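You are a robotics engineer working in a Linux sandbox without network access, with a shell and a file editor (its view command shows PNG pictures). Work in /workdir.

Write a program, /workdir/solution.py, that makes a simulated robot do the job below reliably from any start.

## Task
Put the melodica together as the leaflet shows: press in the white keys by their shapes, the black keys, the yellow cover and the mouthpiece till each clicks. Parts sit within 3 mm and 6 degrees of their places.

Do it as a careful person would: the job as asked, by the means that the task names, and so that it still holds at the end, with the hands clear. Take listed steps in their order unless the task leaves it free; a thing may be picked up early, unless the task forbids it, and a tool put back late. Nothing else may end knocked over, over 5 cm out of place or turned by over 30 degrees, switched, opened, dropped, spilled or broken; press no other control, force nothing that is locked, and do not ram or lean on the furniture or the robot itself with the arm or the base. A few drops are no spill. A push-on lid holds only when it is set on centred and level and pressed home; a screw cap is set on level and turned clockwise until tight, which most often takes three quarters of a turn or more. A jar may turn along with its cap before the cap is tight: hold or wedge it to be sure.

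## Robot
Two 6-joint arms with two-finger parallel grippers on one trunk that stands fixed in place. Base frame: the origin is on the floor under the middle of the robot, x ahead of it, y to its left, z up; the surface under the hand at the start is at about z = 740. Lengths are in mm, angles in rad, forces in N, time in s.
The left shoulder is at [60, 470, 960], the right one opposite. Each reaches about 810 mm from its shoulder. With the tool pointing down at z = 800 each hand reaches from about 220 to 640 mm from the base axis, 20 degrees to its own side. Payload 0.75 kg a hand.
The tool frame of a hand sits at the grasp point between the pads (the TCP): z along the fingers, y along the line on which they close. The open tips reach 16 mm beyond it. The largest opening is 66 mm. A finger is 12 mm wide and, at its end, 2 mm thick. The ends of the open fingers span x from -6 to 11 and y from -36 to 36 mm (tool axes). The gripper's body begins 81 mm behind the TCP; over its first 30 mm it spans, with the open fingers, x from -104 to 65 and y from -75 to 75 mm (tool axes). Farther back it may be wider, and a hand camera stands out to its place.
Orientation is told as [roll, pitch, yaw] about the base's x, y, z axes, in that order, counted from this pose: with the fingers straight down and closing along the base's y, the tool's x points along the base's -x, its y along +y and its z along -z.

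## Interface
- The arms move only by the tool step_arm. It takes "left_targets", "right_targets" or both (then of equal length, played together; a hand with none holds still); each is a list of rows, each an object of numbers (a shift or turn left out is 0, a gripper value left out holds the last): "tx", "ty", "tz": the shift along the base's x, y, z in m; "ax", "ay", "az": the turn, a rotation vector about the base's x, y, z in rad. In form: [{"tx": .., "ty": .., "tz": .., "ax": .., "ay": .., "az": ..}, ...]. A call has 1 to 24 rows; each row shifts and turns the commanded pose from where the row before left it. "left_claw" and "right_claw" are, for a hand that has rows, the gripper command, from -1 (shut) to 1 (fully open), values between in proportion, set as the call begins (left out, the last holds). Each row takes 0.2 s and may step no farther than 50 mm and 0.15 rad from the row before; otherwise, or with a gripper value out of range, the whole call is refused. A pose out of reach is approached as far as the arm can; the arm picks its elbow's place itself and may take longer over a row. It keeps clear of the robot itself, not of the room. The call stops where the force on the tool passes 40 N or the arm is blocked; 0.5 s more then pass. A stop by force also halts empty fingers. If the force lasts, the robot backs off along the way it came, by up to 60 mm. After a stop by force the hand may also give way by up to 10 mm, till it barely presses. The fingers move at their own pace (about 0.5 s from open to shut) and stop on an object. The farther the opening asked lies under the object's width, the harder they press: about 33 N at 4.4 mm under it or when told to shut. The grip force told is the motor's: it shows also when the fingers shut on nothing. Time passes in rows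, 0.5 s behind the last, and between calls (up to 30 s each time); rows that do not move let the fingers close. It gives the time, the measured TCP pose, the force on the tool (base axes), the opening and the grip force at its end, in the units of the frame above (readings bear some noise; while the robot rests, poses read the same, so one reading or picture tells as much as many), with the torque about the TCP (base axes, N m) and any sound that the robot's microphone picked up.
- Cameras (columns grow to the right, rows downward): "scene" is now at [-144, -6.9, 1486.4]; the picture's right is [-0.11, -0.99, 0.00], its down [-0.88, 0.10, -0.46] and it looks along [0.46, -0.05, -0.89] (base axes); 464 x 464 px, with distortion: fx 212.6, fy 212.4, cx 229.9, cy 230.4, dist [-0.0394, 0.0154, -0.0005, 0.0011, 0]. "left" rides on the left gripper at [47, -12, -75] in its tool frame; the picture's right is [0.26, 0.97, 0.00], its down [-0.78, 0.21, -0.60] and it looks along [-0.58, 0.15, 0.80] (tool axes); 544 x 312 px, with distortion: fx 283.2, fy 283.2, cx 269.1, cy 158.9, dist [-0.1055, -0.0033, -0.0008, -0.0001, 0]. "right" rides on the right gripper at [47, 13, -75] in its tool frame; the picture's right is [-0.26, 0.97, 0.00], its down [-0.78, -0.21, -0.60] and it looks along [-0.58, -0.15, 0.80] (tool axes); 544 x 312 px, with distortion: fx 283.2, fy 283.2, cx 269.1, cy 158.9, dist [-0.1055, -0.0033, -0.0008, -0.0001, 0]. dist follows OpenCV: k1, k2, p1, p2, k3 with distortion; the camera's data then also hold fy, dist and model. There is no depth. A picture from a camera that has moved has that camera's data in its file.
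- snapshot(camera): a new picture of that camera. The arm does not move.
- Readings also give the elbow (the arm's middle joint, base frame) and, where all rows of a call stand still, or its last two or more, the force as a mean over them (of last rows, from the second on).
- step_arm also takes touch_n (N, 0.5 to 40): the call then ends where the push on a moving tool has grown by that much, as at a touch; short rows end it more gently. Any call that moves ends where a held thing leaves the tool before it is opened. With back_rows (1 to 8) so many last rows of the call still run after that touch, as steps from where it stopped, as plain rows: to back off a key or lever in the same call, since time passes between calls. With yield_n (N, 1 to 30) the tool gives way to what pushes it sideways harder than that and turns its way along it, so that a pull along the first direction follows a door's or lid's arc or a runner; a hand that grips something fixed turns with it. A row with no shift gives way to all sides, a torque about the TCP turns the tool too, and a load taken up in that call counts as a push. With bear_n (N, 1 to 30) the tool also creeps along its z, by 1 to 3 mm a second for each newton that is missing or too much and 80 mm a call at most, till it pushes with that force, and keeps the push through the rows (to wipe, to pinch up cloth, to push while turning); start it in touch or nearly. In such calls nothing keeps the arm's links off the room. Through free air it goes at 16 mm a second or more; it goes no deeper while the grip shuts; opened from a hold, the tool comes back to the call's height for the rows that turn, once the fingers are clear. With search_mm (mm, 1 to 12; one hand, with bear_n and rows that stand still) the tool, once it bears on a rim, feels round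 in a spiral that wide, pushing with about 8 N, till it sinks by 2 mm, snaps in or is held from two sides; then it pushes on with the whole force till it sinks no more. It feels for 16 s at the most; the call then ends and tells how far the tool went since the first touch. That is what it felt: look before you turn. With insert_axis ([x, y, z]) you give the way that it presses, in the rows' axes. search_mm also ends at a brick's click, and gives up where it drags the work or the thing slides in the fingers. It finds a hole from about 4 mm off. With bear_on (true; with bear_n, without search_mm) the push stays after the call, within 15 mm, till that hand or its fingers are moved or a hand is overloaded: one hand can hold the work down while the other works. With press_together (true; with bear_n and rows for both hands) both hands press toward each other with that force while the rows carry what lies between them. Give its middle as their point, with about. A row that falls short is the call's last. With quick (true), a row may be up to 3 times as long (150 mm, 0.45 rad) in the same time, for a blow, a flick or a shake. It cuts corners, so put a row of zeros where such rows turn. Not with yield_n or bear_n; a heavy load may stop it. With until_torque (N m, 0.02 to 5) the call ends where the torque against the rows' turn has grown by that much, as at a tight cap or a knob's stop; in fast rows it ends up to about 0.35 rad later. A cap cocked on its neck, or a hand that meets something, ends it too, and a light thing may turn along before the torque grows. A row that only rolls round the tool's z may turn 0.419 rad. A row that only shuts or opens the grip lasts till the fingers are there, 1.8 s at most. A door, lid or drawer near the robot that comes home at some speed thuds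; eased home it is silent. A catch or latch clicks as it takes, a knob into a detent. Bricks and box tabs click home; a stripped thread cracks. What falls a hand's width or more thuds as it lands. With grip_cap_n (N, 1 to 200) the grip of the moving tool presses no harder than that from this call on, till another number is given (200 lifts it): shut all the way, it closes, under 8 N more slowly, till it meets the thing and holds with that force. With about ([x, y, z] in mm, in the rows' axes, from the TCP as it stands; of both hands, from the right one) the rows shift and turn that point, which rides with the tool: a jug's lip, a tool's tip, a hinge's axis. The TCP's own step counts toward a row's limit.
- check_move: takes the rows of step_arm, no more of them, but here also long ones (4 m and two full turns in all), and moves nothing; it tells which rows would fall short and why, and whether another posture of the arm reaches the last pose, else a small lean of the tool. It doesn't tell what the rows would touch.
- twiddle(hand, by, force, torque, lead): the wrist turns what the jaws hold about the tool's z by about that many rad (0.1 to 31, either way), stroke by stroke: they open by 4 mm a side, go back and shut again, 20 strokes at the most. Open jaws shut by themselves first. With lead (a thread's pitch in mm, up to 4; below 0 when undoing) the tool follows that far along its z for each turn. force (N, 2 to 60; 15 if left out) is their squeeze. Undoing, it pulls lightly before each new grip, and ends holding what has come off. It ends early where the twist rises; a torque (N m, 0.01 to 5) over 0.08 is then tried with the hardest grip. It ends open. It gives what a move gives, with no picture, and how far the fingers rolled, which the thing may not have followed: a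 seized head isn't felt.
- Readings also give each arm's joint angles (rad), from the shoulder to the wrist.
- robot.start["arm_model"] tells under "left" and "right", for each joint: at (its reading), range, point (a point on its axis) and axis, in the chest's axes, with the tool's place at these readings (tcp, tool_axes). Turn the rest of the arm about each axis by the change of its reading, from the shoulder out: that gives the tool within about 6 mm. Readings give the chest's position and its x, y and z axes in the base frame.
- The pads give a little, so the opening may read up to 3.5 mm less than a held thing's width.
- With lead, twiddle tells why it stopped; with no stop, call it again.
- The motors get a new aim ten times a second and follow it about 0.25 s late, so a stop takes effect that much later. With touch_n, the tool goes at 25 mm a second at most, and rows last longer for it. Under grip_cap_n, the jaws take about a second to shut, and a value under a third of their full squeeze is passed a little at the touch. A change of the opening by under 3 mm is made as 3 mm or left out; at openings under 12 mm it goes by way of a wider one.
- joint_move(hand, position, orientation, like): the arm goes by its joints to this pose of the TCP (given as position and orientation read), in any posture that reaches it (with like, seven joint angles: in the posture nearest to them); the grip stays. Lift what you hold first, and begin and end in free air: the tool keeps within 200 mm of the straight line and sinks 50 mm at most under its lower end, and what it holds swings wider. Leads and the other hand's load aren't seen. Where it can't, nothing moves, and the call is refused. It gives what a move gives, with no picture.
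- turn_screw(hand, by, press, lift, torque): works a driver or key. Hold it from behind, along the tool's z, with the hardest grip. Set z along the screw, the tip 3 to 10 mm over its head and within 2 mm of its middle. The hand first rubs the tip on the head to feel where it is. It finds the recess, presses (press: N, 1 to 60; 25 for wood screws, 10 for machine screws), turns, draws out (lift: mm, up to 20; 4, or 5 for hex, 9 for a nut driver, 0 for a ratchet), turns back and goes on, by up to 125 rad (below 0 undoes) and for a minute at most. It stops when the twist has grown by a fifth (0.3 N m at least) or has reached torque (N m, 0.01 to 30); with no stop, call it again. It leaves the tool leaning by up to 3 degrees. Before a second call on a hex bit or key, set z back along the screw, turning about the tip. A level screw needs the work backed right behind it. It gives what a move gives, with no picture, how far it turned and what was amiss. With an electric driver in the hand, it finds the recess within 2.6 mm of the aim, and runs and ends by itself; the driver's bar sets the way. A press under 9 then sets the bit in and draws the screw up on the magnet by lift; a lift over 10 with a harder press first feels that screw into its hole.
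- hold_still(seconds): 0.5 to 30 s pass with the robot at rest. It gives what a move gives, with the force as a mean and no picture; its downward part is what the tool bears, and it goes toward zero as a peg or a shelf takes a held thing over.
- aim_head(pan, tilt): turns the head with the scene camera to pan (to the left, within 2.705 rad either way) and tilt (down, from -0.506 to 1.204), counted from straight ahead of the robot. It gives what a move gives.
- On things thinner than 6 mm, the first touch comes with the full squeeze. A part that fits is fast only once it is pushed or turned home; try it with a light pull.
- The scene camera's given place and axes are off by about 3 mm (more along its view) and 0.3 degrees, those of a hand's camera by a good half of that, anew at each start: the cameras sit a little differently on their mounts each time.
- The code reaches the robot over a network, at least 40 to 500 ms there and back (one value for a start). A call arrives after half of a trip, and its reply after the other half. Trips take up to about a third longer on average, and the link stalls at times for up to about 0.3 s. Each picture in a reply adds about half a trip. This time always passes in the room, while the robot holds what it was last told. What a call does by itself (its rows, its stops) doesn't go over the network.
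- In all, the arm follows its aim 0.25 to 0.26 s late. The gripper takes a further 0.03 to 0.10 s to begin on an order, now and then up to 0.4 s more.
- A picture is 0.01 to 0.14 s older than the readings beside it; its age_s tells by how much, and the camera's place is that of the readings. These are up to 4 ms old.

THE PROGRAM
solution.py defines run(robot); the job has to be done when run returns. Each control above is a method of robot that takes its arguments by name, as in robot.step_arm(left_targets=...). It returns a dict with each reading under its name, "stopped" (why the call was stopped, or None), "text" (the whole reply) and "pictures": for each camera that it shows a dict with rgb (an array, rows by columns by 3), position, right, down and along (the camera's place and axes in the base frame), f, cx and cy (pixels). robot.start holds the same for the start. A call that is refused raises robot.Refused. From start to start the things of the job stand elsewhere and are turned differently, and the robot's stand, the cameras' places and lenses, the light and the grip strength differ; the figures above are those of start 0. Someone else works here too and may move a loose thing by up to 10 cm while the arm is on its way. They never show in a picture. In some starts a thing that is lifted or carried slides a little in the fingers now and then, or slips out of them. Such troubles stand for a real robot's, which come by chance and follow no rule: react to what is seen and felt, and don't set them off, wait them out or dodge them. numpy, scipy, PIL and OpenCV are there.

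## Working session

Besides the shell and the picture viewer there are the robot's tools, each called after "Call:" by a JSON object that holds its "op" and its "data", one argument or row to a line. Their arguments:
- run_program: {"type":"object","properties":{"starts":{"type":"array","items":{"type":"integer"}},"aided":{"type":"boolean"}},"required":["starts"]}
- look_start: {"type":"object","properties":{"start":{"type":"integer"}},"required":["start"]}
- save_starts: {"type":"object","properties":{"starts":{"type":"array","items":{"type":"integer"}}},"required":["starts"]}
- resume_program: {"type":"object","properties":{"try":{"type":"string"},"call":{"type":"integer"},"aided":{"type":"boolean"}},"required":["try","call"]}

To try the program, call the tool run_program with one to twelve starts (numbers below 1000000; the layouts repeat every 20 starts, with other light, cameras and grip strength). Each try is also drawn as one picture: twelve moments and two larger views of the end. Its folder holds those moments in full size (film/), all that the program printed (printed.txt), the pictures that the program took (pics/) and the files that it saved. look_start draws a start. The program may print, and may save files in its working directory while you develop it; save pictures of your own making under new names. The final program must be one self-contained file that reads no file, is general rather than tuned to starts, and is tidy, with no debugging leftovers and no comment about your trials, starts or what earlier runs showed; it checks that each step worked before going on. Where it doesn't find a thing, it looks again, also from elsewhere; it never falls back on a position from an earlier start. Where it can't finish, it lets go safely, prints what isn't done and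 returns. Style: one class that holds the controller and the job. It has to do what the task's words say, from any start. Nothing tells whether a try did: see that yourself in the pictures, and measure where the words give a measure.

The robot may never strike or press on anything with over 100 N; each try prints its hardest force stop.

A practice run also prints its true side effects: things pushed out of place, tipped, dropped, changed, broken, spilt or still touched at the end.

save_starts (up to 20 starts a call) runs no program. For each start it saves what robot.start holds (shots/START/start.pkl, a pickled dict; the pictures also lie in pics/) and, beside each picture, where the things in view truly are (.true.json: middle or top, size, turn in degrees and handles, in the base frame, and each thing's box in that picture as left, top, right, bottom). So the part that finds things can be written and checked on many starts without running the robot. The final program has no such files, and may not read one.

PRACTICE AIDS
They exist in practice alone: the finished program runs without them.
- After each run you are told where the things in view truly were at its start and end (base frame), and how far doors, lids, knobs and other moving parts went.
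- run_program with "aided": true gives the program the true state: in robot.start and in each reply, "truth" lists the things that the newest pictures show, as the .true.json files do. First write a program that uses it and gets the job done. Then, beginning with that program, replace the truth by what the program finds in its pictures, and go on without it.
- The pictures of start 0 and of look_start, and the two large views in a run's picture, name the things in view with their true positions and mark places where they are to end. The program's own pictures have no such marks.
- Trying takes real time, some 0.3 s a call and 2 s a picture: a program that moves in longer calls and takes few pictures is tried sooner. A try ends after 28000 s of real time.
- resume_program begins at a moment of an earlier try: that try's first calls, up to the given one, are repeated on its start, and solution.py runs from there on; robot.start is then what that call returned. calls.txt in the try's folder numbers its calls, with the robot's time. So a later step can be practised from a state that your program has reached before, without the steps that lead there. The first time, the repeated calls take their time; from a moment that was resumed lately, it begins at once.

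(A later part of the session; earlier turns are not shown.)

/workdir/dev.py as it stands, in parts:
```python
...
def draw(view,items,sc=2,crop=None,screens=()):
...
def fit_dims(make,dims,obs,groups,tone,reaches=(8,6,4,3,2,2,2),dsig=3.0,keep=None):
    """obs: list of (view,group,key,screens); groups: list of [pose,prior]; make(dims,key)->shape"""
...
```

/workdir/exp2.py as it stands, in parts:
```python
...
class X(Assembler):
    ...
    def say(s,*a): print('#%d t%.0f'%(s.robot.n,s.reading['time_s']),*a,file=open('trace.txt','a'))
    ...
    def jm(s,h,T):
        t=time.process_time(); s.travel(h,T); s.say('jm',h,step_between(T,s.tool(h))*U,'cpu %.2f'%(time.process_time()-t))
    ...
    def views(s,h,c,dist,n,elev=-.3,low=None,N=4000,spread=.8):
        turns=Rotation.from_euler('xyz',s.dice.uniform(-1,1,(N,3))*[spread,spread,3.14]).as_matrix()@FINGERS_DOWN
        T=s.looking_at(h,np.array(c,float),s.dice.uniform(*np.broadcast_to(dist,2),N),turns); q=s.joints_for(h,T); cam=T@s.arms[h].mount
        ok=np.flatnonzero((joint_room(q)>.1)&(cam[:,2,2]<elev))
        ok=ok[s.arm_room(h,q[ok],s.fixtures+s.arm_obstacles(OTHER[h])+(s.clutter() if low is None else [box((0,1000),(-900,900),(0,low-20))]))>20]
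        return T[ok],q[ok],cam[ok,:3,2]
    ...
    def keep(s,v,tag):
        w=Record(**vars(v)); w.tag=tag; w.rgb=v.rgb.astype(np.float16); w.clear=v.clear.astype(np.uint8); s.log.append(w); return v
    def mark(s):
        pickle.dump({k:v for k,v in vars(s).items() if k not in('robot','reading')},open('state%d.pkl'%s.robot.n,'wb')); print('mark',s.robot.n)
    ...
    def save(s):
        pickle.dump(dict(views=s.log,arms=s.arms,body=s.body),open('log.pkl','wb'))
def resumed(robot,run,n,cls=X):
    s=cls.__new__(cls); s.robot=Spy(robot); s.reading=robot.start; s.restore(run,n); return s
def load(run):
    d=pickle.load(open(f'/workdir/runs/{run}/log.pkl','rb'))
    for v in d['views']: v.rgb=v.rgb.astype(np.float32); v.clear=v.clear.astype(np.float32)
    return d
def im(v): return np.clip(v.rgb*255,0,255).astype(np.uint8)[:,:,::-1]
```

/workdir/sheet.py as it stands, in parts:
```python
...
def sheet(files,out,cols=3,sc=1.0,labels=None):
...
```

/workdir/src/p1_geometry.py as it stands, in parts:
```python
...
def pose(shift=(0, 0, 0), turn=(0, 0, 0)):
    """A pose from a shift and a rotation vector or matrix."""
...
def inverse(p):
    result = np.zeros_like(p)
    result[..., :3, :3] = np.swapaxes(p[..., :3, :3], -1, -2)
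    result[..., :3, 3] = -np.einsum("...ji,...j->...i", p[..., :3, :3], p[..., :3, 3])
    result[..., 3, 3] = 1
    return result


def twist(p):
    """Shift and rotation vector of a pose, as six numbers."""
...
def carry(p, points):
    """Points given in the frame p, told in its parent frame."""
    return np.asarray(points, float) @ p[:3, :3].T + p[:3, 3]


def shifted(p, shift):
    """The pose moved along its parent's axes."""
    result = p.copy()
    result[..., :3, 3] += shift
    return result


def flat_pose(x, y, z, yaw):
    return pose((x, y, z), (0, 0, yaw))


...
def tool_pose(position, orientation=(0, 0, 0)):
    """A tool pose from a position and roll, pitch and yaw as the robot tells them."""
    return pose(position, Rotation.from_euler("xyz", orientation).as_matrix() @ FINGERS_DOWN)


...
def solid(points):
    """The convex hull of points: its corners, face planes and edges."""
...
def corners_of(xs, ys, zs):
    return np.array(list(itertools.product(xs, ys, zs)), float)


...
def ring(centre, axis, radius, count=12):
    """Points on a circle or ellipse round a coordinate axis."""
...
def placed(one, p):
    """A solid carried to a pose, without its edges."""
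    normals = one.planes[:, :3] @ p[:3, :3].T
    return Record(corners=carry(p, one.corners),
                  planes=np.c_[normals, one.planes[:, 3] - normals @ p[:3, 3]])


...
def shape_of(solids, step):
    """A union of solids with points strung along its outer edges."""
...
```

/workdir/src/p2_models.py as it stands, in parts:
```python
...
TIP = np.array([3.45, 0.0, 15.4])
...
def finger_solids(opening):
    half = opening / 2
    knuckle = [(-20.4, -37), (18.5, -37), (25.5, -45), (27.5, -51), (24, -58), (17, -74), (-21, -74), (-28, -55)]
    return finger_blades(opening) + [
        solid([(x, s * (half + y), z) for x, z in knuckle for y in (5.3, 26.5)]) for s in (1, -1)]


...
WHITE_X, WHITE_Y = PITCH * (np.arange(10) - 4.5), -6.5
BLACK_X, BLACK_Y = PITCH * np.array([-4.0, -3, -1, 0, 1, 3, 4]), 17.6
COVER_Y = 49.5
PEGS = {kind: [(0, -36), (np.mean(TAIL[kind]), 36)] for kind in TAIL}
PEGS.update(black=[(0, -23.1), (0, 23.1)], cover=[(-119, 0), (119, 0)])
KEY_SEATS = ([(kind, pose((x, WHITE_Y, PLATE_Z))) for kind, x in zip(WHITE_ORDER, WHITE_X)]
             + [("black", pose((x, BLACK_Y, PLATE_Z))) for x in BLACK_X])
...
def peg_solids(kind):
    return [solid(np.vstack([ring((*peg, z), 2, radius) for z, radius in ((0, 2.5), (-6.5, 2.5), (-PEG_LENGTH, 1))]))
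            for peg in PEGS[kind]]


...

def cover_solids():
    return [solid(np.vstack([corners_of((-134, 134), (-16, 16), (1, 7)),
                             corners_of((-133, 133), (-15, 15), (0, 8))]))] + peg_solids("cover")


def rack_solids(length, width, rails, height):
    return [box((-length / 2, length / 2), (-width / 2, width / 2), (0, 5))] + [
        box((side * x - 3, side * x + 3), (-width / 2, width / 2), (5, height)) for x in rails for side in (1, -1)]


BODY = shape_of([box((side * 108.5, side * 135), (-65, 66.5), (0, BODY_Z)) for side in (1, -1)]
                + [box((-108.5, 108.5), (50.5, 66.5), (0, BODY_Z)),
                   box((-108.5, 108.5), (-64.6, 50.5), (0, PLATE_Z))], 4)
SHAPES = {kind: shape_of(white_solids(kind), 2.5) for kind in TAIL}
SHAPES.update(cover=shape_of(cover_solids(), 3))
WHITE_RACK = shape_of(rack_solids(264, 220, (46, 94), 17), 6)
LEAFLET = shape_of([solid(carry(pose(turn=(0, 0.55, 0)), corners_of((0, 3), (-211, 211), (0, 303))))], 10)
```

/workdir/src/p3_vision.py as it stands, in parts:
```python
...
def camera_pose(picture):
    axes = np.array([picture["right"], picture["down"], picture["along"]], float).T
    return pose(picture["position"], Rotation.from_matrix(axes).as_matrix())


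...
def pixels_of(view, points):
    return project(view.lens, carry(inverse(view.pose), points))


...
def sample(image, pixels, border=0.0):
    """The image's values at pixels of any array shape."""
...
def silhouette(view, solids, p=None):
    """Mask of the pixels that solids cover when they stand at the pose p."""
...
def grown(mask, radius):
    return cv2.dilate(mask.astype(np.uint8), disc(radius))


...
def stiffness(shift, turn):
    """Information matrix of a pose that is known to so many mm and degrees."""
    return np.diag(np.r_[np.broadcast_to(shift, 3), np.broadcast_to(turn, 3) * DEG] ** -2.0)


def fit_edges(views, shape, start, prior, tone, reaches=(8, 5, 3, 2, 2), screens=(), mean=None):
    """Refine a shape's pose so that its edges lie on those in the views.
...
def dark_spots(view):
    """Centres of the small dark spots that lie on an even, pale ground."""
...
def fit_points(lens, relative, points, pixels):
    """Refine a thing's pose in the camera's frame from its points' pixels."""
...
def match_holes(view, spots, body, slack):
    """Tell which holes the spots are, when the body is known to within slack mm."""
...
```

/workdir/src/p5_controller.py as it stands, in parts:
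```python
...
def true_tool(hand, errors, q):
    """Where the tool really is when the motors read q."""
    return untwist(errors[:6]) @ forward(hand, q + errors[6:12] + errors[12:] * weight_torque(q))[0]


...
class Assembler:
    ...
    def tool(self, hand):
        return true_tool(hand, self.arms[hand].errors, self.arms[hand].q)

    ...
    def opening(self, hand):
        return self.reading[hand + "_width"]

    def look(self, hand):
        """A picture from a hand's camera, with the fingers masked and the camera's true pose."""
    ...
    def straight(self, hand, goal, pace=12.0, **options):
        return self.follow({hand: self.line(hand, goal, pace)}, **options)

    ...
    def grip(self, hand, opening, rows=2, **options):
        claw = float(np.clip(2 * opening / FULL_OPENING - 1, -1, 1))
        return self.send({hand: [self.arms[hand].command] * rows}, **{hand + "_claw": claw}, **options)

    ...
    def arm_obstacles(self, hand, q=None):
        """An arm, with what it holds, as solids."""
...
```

View /workdir/v/b1.png

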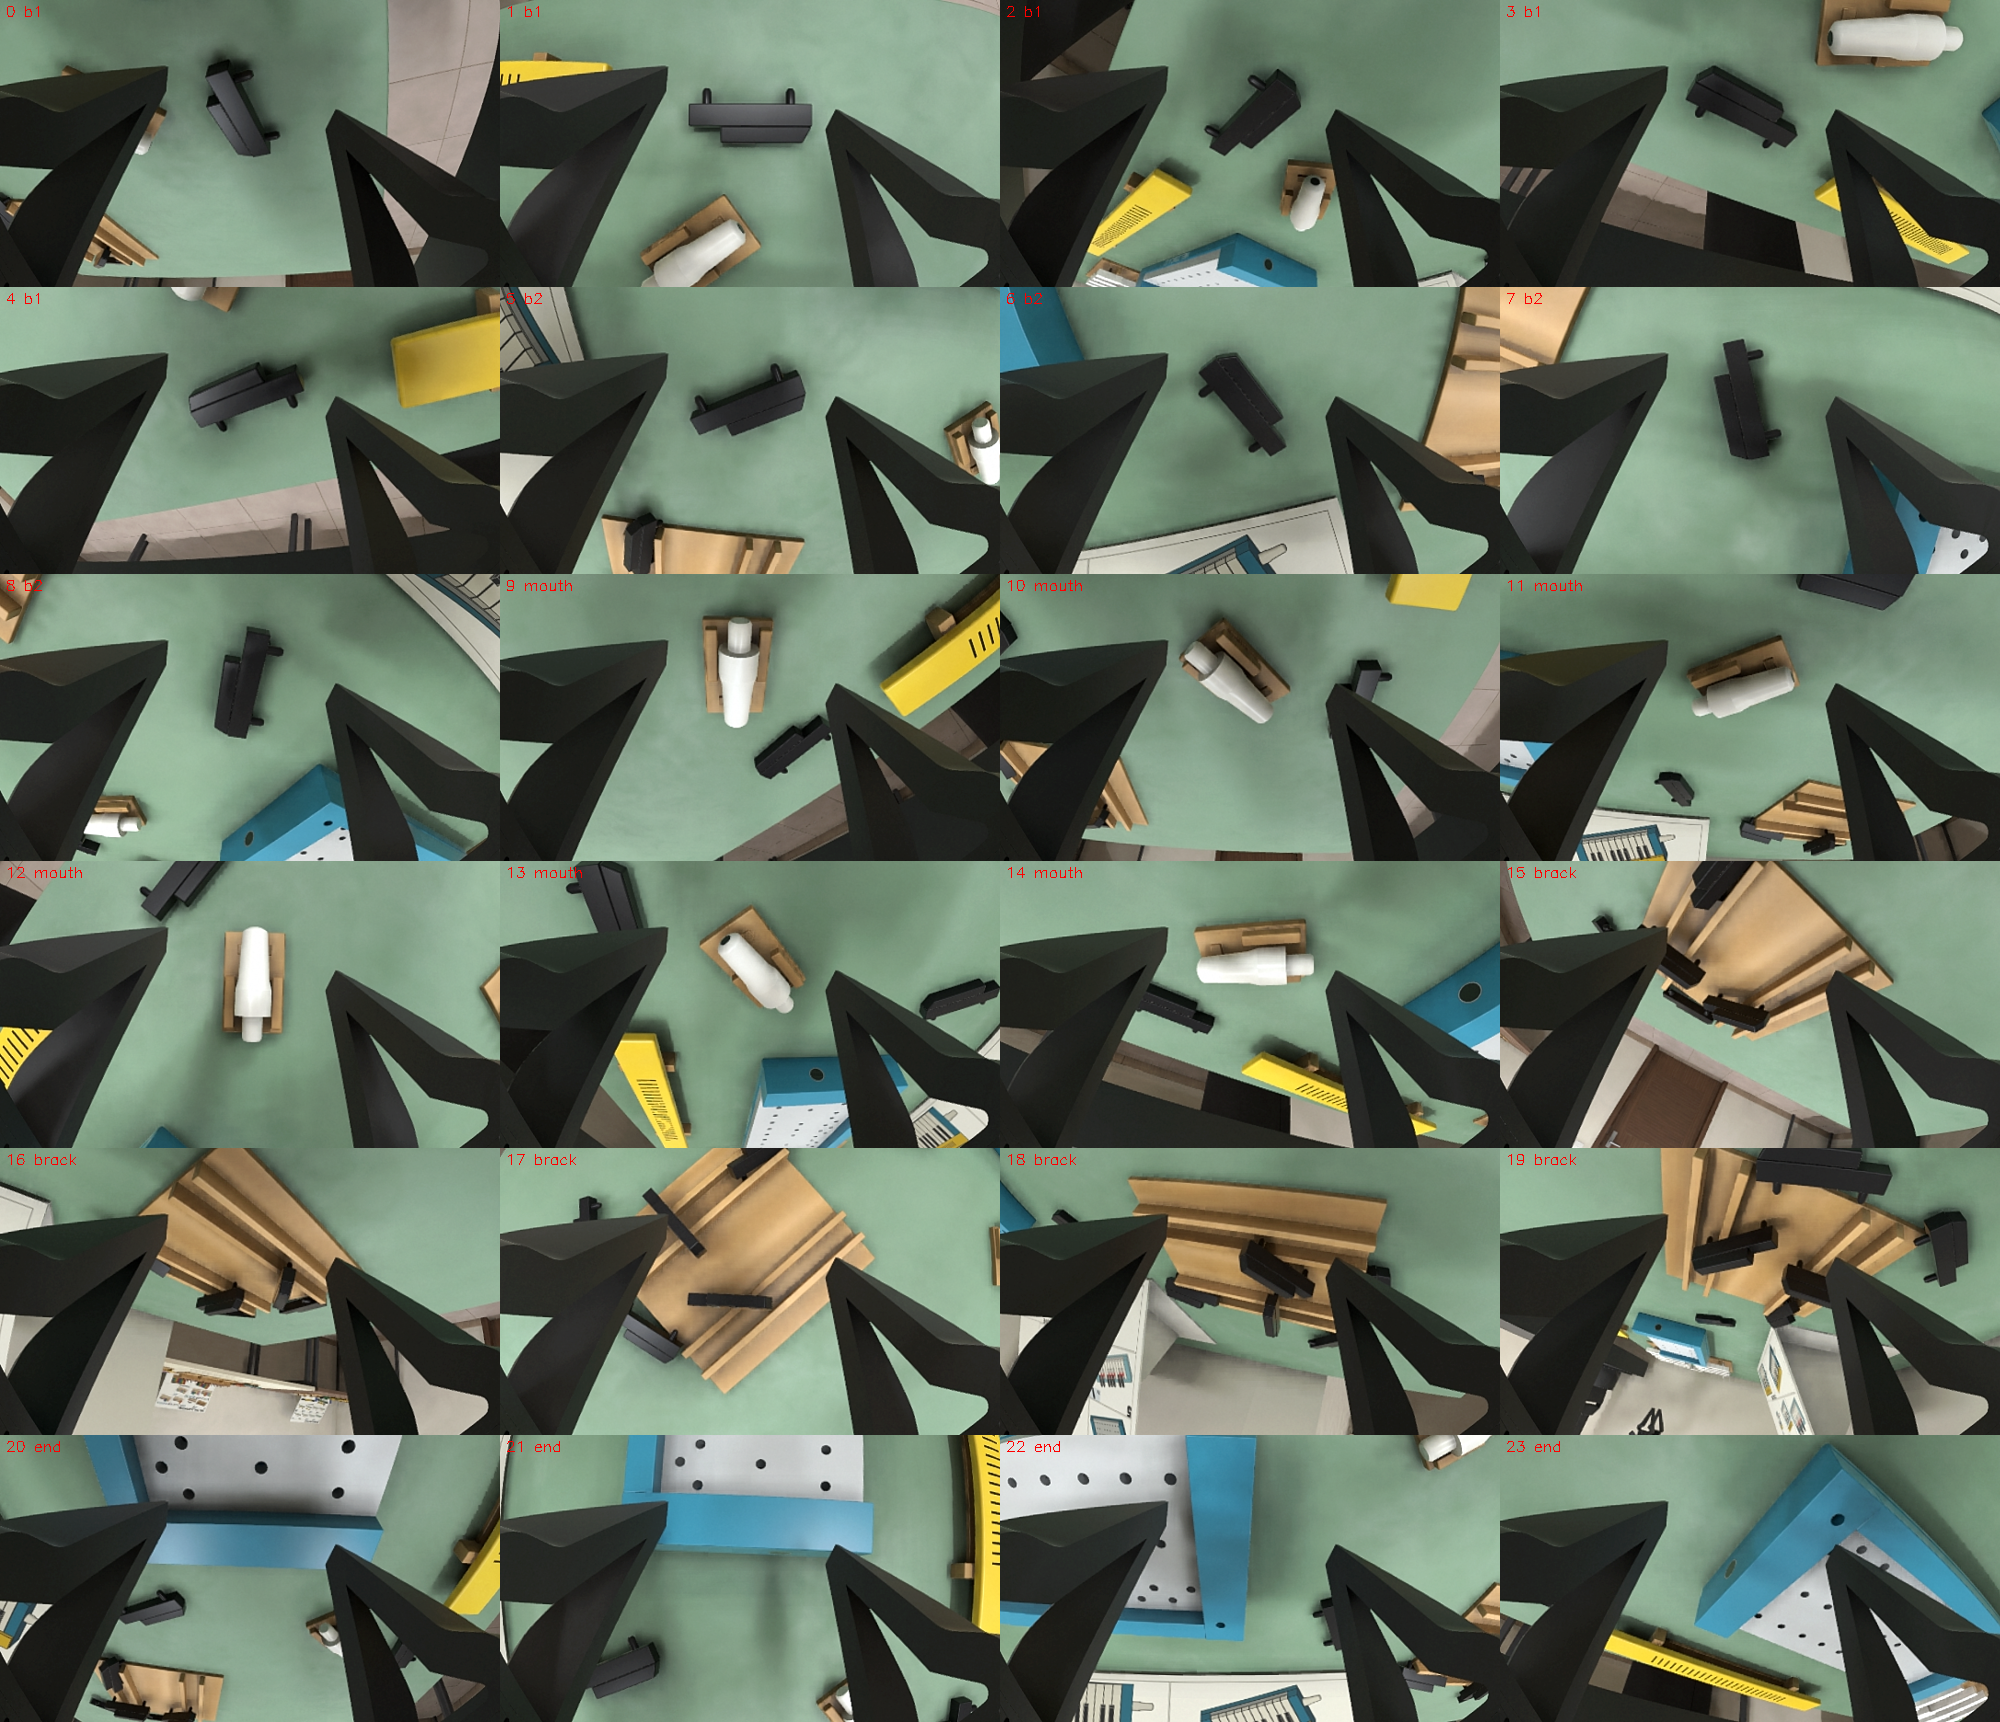

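```bash
cd /workdir && cat > b7.py <<'E'
from exp2 import *
d=load('007_start0'); V=d['views']; body=d['body']
def mk(D,key=None):
    S=[box((-D['w'],D['w']),(-D['l'],D['l']),(0,D['h'])),solid(np.vstack([corners_of((-D['w2'],D['w2']),(D['f0'],D['r']),[D['h']]),corners_of((-D['w3'],D['w3']),(D['f1'],D['r']),[D['H']])]))]
    for y in (D['p1'],D['p2']): S.append(solid(np.vstack([ring((0,y,0),2,D['pr']),ring((0,y,-6.5),2,D['pr']),ring((0,y,D['pz']),2,D['pt'])])))
    return shape_of(S,1.2)
D=dict(w=5,l=33,h=12,w2=4.9,w3=4.5,f0=-32.5,f1=-27,r=16,H=21,p1=-23,p2=23,pr=2.5,pz=-9,pt=1)
G=[];obs=[]; sh=mk(D)
for c,vs in (((288,209,745),V[0:5]),((531,143,745),V[5:9])):
    fs=[fit_edges(vs[:3],sh,flat_pose(*c,y*DEG)@pose(turn=(0,r,0))@pose(-sh.middle),stiffness(3,6),'dark',(14,10,6,3,2)) for y in range(0,360,30) for r in (1.57,-1.57)]
    f=max(fs,key=lambda f:f.share); print(f.share,carry(f.pose,sh.middle)); G.append([f.pose,stiffness(3,3)]); obs+=[(v,len(G)-1,0) for v in vs]
D=fit_dims(mk,D,obs,G,'dark',(6,4,3,2,2)); sh=mk(D)
ims=[draw(v,[(sh,G[g][0])],3,(480,400)) for v,g,k in [obs[i] for i in (0,1,4,7)]]
def mm(D,key=None):
    R=lambda x,r:ring((x,0,0),0,r,20)
    return shape_of([solid(np.vstack([R(0,D['s']),R(D['sl']-1.5,D['s']),R(D['sl'],D['st'])])),
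      solid(np.vstack([R(0,D['r']),R(D['a'],D['r']),R(D['b'],(D['by'],D['bz']))])),
      solid(np.vstack([R(D['b'],(D['by'],D['bz'])),R(D['c'],(D['cy'],D['cz'])),R(D['e'],(D['ey'],D['ez']))]))],1.5)
Dm=dict(s=5.5,sl=14,st=4.6,r=9,a=-12,b=-22,by=7.5,bz=7.6,c=-42,cy=7,cz=6.5,e=-45,ey=5,ez=4.6); sh=mm(Dm); vs=V[9:15]+V[2:4]
def wh(v):
    w=Record(**vars(v)); y=np.clip(v.rgb[...,2]-.72*v.rgb.max(2),0,.1)*3; w.rgb=np.dstack([y]*3).astype(np.float32); return w
ws=[wh(v) for v in vs]
fs=[fit_edges(ws,sh,flat_pose(360,182,760,y*DEG)@pose(-sh.middle),stiffness(5,(.1,2,8)),'any',(25,20,14,10,6,3,2)) for y in range(-90,0,20)]
f=max(fs,key=lambda f:f.share); G=[[f.pose,stiffness(3,(.1,3,3))]]
Dm=fit_dims(mm,Dm,[(v,0,0) for v in ws],G,'any',(6,4,3,2));Dm=fit_dims(mm,Dm,[(v,0,0) for v in vs],G,'any',(2,2)); sh=mm(Dm); print(f.share,twist(G[0][0])*U)
ims+=[draw(v,[(sh,G[0][0])],3,(480,400)) for v in vs]
sheet(ims,'v/b2.png',4,1)
for i in (2,8,13,14,23):
    v=V[i]; u=pixels_of(v,carry(body,[[-135,0,18]]))[0]
    Y,Z=np.mgrid[-14:14:.2,5:32:.2]; g=sample(v.rgb,pixels_of(v,carry(body,np.stack([Y*0-135,Y,Z],-1)))); m=g[...,2]<1.25*g[...,0]+.02
    print('socket',Y[m].mean(),Z[m].mean(),np.sqrt(m.sum()*.04/np.pi))
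for h in HANDS:
    A=[]
    for s in range(20):
        st=pickle.load(open(f'shots/{s}/start.pkl','rb')); A.append(inverse(tool_pose(st[h+'_position'],st[h+'_orientation']))@camera_pose(st['pictures'][h]))
    e=np.array([twist(a@inverse(A[0])) for a in A])*U; print(h,e.mean(0),e.std(0))
S=pickle.load(open('runs/007_start0/state46.pkl','rb'))
for h in HANDS:
    a=S['arms'][h]
    for m in S['M'][h]: print(len(m.pixels),twist(inverse(true_tool(h,a.errors,m.q)@a.mount@m.relative)@body)*U,m.relative[2,3].round())
E
python b7.py
```

```text
0.6447075273462881 [289.32 209.3  746.04]
0.7048567578346306 [532.17 144.1  745.82]
n 1744 mad 0.227 w=4.66(0.07) l=32.76(0.04) h=11.57(0.06) w2=4.07(0.23) w3=4.15(0.10) f0=-33.23(0.11) f1=-27.65(0.11) r=15.72(0.08) H=20.67(0.04) p1=-22.00(0.06) p2=23.95(0.05) pr=2.41(0.03) pz=-8.84(0.07) pt=1.56(0.09)
n 854 mad 0.253 s=5.64(0.04) sl=13.73(0.12) st=4.67(0.15) r=10.03(0.03) a=-14.11(0.46) b=-20.90(0.70) by=8.56(0.09) bz=8.76(0.26) c=-44.55(0.96) cy=7.13(0.10) cz=7.35(0.26) e=-47.00(0.17) ey=6.68(0.14) ez=6.19(0.32)
n 921 mad 0.191 s=5.61(0.03) sl=13.91(0.11) st=4.69(0.15) r=10.10(0.03) a=-13.68(0.39) b=-20.58(0.58) by=8.51(0.08) bz=8.74(0.21) c=-45.13(0.41) cy=7.05(0.07) cz=7.36(0.20) e=-46.72(0.15) ey=6.48(0.16) ez=6.27(0.32)
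0.4799798852439375 [376.52 167.3  756.49  -0.18   0.44 -53.53]
socket -13.98 20.62 0.3568248232305542
socket -13.706521739130435 20.11521739130435 1.082303275961202
socket 8.616575366672558 19.56642516345644 8.488381814961134
socket 6.2548194271481945 21.439103362391034 10.111435874406443
socket -13.186319218241042 19.619543973941372 1.977080019204319
left [ 0.16  0.09  0.14  0.09  0.02 -0.1 ] [0.2  0.12 0.19 0.05 0.07 0.06]
right [ 0.03 -0.22  0.06  0.12 -0.02 -0.16] [0.19 0.18 0.17 0.08 0.07 0.08]
32 [-0.02 -0.08 -0.05  0.05  0.06  0.01] 302.0
32 [-0.06 -0.06 -0.06 -0.17 -0.05 -0.01] 327.0
34 [ 0.23  0.07 -0.1   0.06  0.06  0.  ] 265.0
30 [-0.11 -0.16  0.38 -0.    0.07  0.01] 200.0
34 [ 0.11  0.26 -0.27  0.06 -0.07 -0.05] 340.0
29 [ 0.15 -0.05 -0.03  0.04 -0.03  0.01] 224.0
33 [ 0.07  0.12 -0.17 -0.05 -0.04 -0.02] 324.0
27 [-0.34 -0.01  0.15 -0.   -0.1   0.  ] 214.0
33 [ 0.14  0.05 -0.1   0.01 -0.1  -0.01] 280.0
31 [ 0.23 -0.05  0.18  0.02 -0.05 -0.  ] 277.0
34 [-0.02 -0.01  0.1   0.    0.03 -0.  ] 323.0
34 [-0.04 -0.29 -0.03  0.06 -0.05  0.05] 317.0
30 [ 0.12  0.08  0.12 -0.02 -0.06  0.02] 261.0
32 [-0.07 -0.07 -0.04  0.01 -0.05 -0.06] 330.0
34 [-0.05  0.1  -0.19  0.02 -0.02 -0.03] 263.0
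33 [-0.08  0.28 -0.33 -0.    0.02 -0.  ] 327.0
28 [0.09 0.06 0.14 0.01 0.   0.05] 268.0
32 [ 0.03  0.01  0.05  0.05 -0.01 -0.02] 306.0
```

View /workdir/v/b2.png

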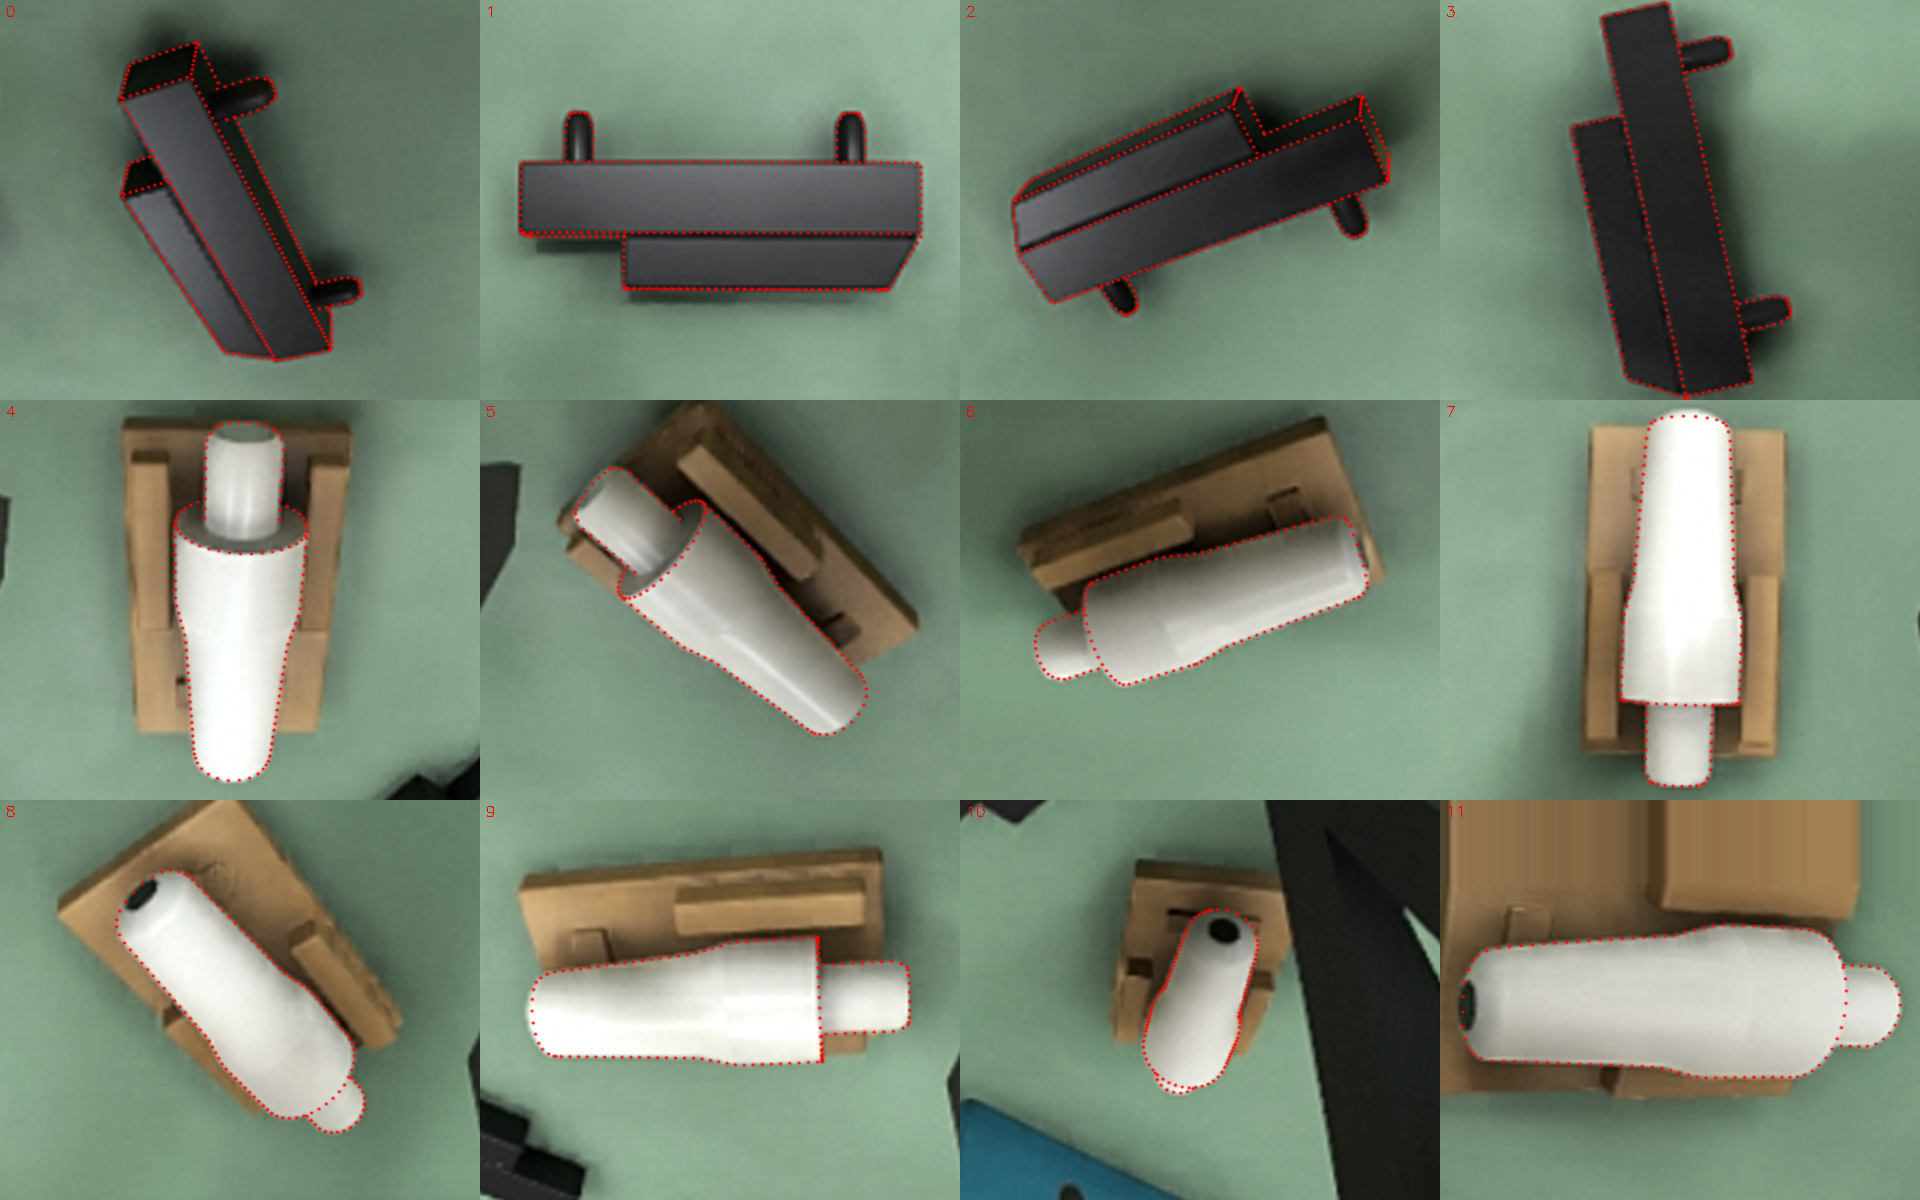

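```bash
cd /workdir && cat > b8.py <<'E'
from exp2 import *
d=load('007_start0'); V=d['views']; body=d['body']
ims=[]
for i in (2,8,13,14,23):
    v=V[i]
    Z,Y=np.mgrid[32:8:-.1,-32:-8:.1]; g=sample(v.rgb,pixels_of(v,carry(body,np.stack([Y*0-135,Y,Z],-1)))); m=g[...,2]<1.25*g[...,0]+.02
    print('socket',Y[m].mean(),Z[m].mean(),np.sqrt(m.sum()*.01/np.pi)); ims.append(im(Record(rgb=g*1.5)))
ims=[np.vstack([np.hstack(ims[1:3]),np.hstack(ims[3:5])])]
def mkr(D,key=None):
    return shape_of([box((-D['l'],D['l']),(-D['w'],D['w']),(0,D['h']))]+[box((s*D[k]-D['t'],s*D[k]+D['t']),(-D['w'],D['w']),(D['h'],D['H'])) for k in 'ab' for s in(1,-1)],3)
def wood(v):
    w=Record(**vars(v)); y=np.clip((v.rgb[...,0]-v.rgb[...,1])/(v.rgb[...,1]+.1),-.1,.1)*2; w.rgb=np.dstack([y]*3).astype(np.float32); return w
D=dict(l=86,w=88,h=5,H=17,t=3,a=37,b=57)
vs=V[15:20]+[V[5],V[6],V[11]]
fs=[fit_edges([wood(v) for v in vs],shape_of([box((-86,86),(-88,88),(0,5))],4),flat_pose(x,350,740.4,y*DEG),stiffness((15,15,.01),(.01,.01,10)),'any',(25,20,14,10,6,3,2)) for y in (-20,-10) for x in (575,595)]
G2=[[max(fs,key=lambda f:f.share).pose,stiffness((5,5,.01),(.01,.01,2))]]
D=fit_dims(mkr,D,[(v,0,0) for v in vs],G2,'any',(10,8,6,4,3,2,2)); print(twist(G2[0][0])*U)
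ims+=[draw(V[i],[(mkr(D),G2[0][0])],2,(640,480)) for i in (17,18)]
def mkc(D,key=None):
    return shape_of([box((D['x0'],D['x1']),(-D['w'],D['w']),(0,D['h']))]+[box((D['a'],D['b']),(s*D['i'],s*D['o']),(D['h'],D['H'])) for s in(1,-1)],1.5)
G=[[flat_pose(376.52,167.3,740.4,-53.53*DEG),stiffness((.01,1,.01),(.01,.01,2))]]
D=fit_dims(mkc,dict(x0=-48,x1=14,w=18,h=6,a=-22,b=10,i=11,o=16,H=14),[(v,0,0) for v in V[9:15]],G,'any',(10,8,6,4,3,2,2))
ims+=[draw(V[i],[(mkc(D),G[0][0])],3,(640,480)) for i in (10,14)]
V6=load('006_start0')['views']
for v in V6[1:]: v.clear=(1-grown(silhouette(v,finger_solids(66),v.tool)|(v.rgb[...,1]>2.1*v.rgb[...,2]+.05),3)).astype(np.float32)
def mks(D,key=None):
    return shape_of([box((s*D['a'],s*D['b']),(-D['w'],D['w']),(0,D['h'])) for s in(1,-1)],1.5)
G=[[flat_pose(269.67,1.82,740.4,-94.24*DEG),stiffness((1,1,.01),(.01,.01,1))]]
D=fit_dims(mks,dict(a=80,b=90,w=22,h=15),[(V6[i],0,0) for i in (19,22,23,24,25,27,28,29,30)],G,'any',(10,8,6,4,3,2,2))
ims+=[draw(V6[27],[(mks(D),G[0][0])],2,(640,480))]
sheet(ims,'v/b2.png',3,.9)
E
python b8.py
```

```text
socket -18.520463157894735 20.470287719298245 4.762308199874835
socket -18.769325153374233 20.534101967421194 5.485710222005495
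socket -18.14684789412501 20.235759635160512 5.966288173725211
socket -18.049003180513537 20.160003102940035 6.405726143689914
socket -18.381006711409395 20.026963087248323 6.1597514911811055
n 3493 mad 0.282 l=84.58(0.04) w=89.78(0.04) h=4.80(0.04) H=16.96(0.04) t=-0.00(0.02) a=38.83(0.03) b=57.21(0.04)
[588.57 345.51 740.41  -0.01   0.01 -12.89]
n 1316 mad 0.374 x0=-49.02(0.04) x1=10.64(0.06) w=17.71(0.03) h=5.51(0.07) a=-22.01(0.07) b=7.66(0.07) i=10.88(0.04) o=16.48(0.04) H=11.68(0.05)
n 321 mad 0.321 a=80.28(0.08) b=89.78(0.09) w=22.73(0.04) h=13.94(0.08)
```

View /workdir/v/b2.png

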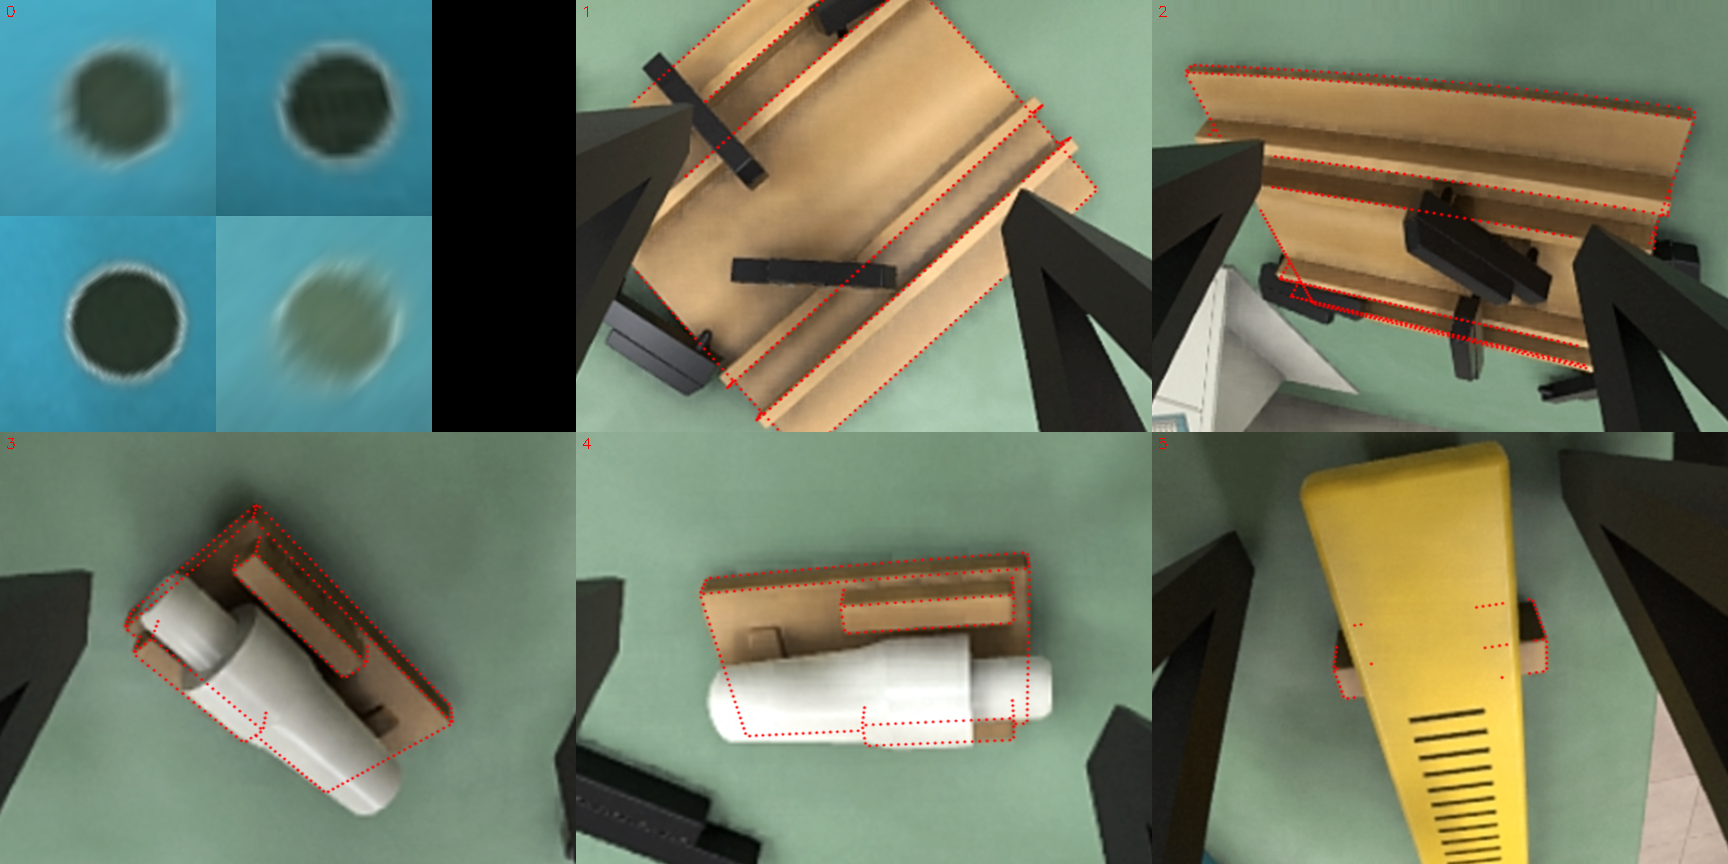

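```bash
cd /workdir && python - <<'E'
s=open('src/p2_models.py').read()
s=s.replace("0, 1, 3, 4]), 17.6","0, 1, 3, 4]), 16.6").replace("black=[(0, -23.1), (0, 23.1)]","black=[(0, -22.1), (0, 24.0)]")
s=s.replace('''def cover_solids''','''def black_solids():
    ridge = np.vstack([corners_of((-4.3, 4.3), (-33, 16), [12]), corners_of((-4.3, 4.3), (-27.8, 16), [21])])
    return [box((-4.9, 4.9), (-33, 33), (0, 12)), solid(ridge)] + peg_solids("black")


def mouthpiece_solids():
    profiles = (((0, 5.6), (12.5, 5.6), (14, 4.6)), ((0, 10), (-14, 10), (-20.5, 8.6)),
                ((-20.5, 8.6), (-45.5, 7.1), (-48, 4.8)))
    return [solid(np.vstack([ring((x, 0, 0), 0, radius, 16) for x, radius in profile])) for profile in profiles]


def cover_solids''')
s=s.replace("SHAPES.update(cover=shape_of(cover_solids(), 3))","SHAPES.update(black=shape_of(black_solids(), 1.8), cover=shape_of(cover_solids(), 3),\n              mouthpiece=shape_of(mouthpiece_solids(), 2))")
s=s.replace("LEAFLET =","BLACK_RACK = shape_of(rack_solids(170, 180, (36, 60), 17), 6)\nLEAFLET =")
s+='''STANDS = {"cover": [box((side * 80, side * 90), (-23, 23), (-14, 0)) for side in (1, -1)],
          "mouthpiece": [box((-49, 11), (-18, 18), (-16, -10)), box((-22, 8), (-16.5, 16.5), (-16, -4))]}
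SOCKET = pose((-135, -18.2, 20.1))
TONES = {kind: "light" for kind in SHAPES} | {"black": "dark", "cover": "any"}
'''
open('src/p2_models.py','w').write(s)
E
cat >> exp2.py <<'E'
def G(at,tilt=0,flip=False,axis=0):
    "tool pose in part frame; camera on the part's -y side unless flip; tilt>0 leans the hand to -y"
    R=pose(turn=(tilt*DEG,0,0))@pose(turn=np.array([[0,-1,0],[-1,0,0],[0,0,-1.]]).T)@pose(turn=(0,0,np.pi*flip))
    return pose(at)@R@pose(-TIP)
def snd(s): return [l for l in s.reading['text'].split('\n') if not l.startswith(('left_','right_','time','chest','head'))]
def info(s,h): return 'F%s w%.1f g%.0f %s'%(np.array(s.reading[h+'_ft_force']),s.opening(h),s.reading[h+'_finger_force'],snd(s))
def seebody(s,v,screens=()):
    m=match_holes(v,dark_spots(v),s.body,12); pr=stiffness((3,3,.5),(.15,.15,2)); p=s.body
    if m: p=v.pose@m.relative; pr=fit_points(v.lens,m.relative,m.points,m.pixels)[1]*10
    return fit_edges([v],BODY,p,pr,'any',(4,2,2),screens).pose
def pick(s,h,kind,p,g,op=34):
    sh=SHAPES[kind]; s.jm(h,shifted(p@g,[0,0,70])); v=s.look(h); f=fit_edges([v],sh,p,stiffness((4,4,1),(1,1,4)),TONES[kind]); p=f.pose
    s.straight(h,shifted(p@g,[0,0,22]),**{h+'_claw':op/33-1}); v2=s.keep(s.look(h),'pre'); f=fit_edges([v,v2],sh,p,stiffness(2,2),TONES[kind]); p=f.pose; s.say('key',f.share,twist(p)*U)
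    s.straight(h,p@g,6); s.say('at',twist(inverse(p@g)@s.tool(h))*U,info(s,h))
    s.grip(h,0,4); v=s.keep(s.look(h),'grip'); s.say('grip',info(s,h)); held=inverse(s.tool(h))@p
    s.straight(h,shifted(s.tool(h),[0,0,70])); v=s.keep(s.look(h),'lift'); f=fit_edges([v],sh,v.tool@held,stiffness(2,3),TONES[kind],(14,8,5,3,2,2))
    s.arms[h].held=Record(kind=kind,pose=inverse(v.tool)@f.pose); s.say('held',f.share,f.count,twist(inverse(held)@s.arms[h].held.pose)*U,np.sqrt(np.diag(np.linalg.inv(f.information)))*U,info(s,h))
def measure(s,h,seat,tag='',both=True):
    a=s.arms[h]; sh=SHAPES[a.held.kind]; out=[]
    for c in (h,OTHER[h])[:1+both]:
        v=s.keep(s.look(c),tag); p=s.tool(h)@a.held.pose
        f=fit_edges([v],sh,p,stiffness(1,1.5),TONES[a.held.kind],(6,3,2,2),[placed(o,s.body) for o in BODY.solids]+([] if c==h else s.arm_obstacles(h)[:4]))
        b=seebody(s,v,[placed(o,f.pose) for o in sh.solids]); out.append(inverse(b@seat)@f.pose); s.log[-1].fits=[(a.held.kind,f.pose),('body',b)]
        s.say(' ',tag,c,'key-seat',twist(out[-1])*U,'sh %.2f'%f.share,'slip',twist(inverse(p)@f.pose)*U,'body',(twist(inverse(s.body)@b)*U)[[0,1,2,5]])
    return out
E
cat > solution.py <<'E'
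import sys; sys.path.insert(0,'/workdir')
from exp2 import *
def run(robot):
    s=resumed(robot,'007_start0',46); h='right'
    try:
        pick(s,h,'R',flat_pose(489,-241.5,757.5,-90*DEG),G((2.7,2,6),0))
        seat=KEY_SEATS[6][1]; a=s.arms[h]; goal=lambda z:s.body@shifted(seat,[0,0,z])@inverse(a.held.pose)
        s.jm(h,goal(40))
        T,q,d=s.views('left',(s.body@seat)[:3,3],(200,260),0,-.3); i=np.argmin(norm(d-[0,-.75,-.66],axis=1)); s.jm('left',T[i])
        s.straight(h,goal(16),6); s.mark()
        for k in range(5):
            e=measure(s,h,seat,'servo',k in(0,4))[0]
            s.straight(h,s.body@shifted(seat,[0,0,13])@inverse(e)@inverse(s.body@seat)@s.tool(h),3)
        measure(s,h,seat,'servo',False); s.mark(); T=s.tool(h)
        for k in range(1,11):
            s.straight(h,shifted(T,[0,0,-2*k]),3,free=False); s.say('down',2*k,info(s,h)); measure(s,h,seat,'down',k%3==1)
            if s.reading['stopped']: break
    finally: s.save()
E
```

```text
(no output)
```

Call:
{"op": "resume_program", "data": {
  "try": "007_start0",
  "call": 46
}}

```text
start 0: the program ran to its end; ended at 117 s after 49 calls; force stops 0; side effects: melodica white is still touched; picture: runs/008_start0/film.png
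truly, at the start (base frame, mm): melodica body middle [430.0, -65.0, 758.0], turned -94.0 degrees; white melodica key middle [348.0, -378.0, 758.0], turned -90.0 degrees; white melodica key middle [348.0, -243.0, 758.0], turned -90.0 degrees; white melodica key middle [488.0, -333.0, 758.0], turned -90.0 degrees; white melodica key middle [373.0, -497.0, 750.0], turned 67.0 degrees; white melodica key middle [348.0, -288.0, 758.0], turned -90.0 degrees; white melodica key middle [488.0, -378.0, 758.0], turned -90.0 degrees; white melodica key middle [488.0, -243.0, 758.0], turned -90.0 degrees; white melodica key middle [348.0, -333.0, 758.0], turned -90.0 degrees; white melodica key middle [505.0, -489.0, 753.0], turned 12.0 degrees; white melodica key middle [488.0, -288.0, 758.0], turned -90.0 degrees; black melodica key middle [612.0, 443.0, 748.0], turned 76.0 degrees; black melodica key middle [567.0, 380.0, 762.0], turned -58.0 degrees; black melodica key middle [288.0, 209.0, 745.0], turned 2.0 degrees; black melodica key middle [531.0, 143.0, 745.0], turned 113.0 degrees; black melodica key middle [703.0, 405.0, 749.0], turned 40.0 degrees
truly, at the end (base frame, mm): melodica body middle [430.0, -65.0, 758.0], turned -94.0 degrees; white melodica key middle [348.0, -378.0, 758.0], turned -90.0 degrees; white melodica key middle [348.0, -243.0, 758.0], turned -90.0 degrees; white melodica key middle [488.0, -333.0, 758.0], turned -90.0 degrees; white melodica key middle [373.0, -497.0, 750.0], turned 67.0 degrees; white melodica key middle [348.0, -288.0, 758.0], turned -90.0 degrees; white melodica key middle [488.0, -378.0, 758.0], turned -90.0 degrees; white melodica key middle [420.0, -97.0, 765.0], turned -94.0 degrees; white melodica key middle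 [348.0, -333.0, 758.0], turned -90.0 degrees; white melodica key middle [505.0, -489.0, 753.0], turned 12.0 degrees; white melodica key middle [488.0, -288.0, 758.0], turned -90.0 degrees; black melodica key middle [612.0, 443.0, 748.0], turned 76.0 degrees; black melodica key middle [567.0, 380.0, 762.0], turned -58.0 degrees; black melodica key middle [288.0, 209.0, 745.0], turned 2.0 degrees; black melodica key middle [531.0, 143.0, 745.0], turned 113.0 degrees; black melodica key middle [640.0, 355.0, 763.0], turned -103.0 degrees
mark 58
mark 71
```

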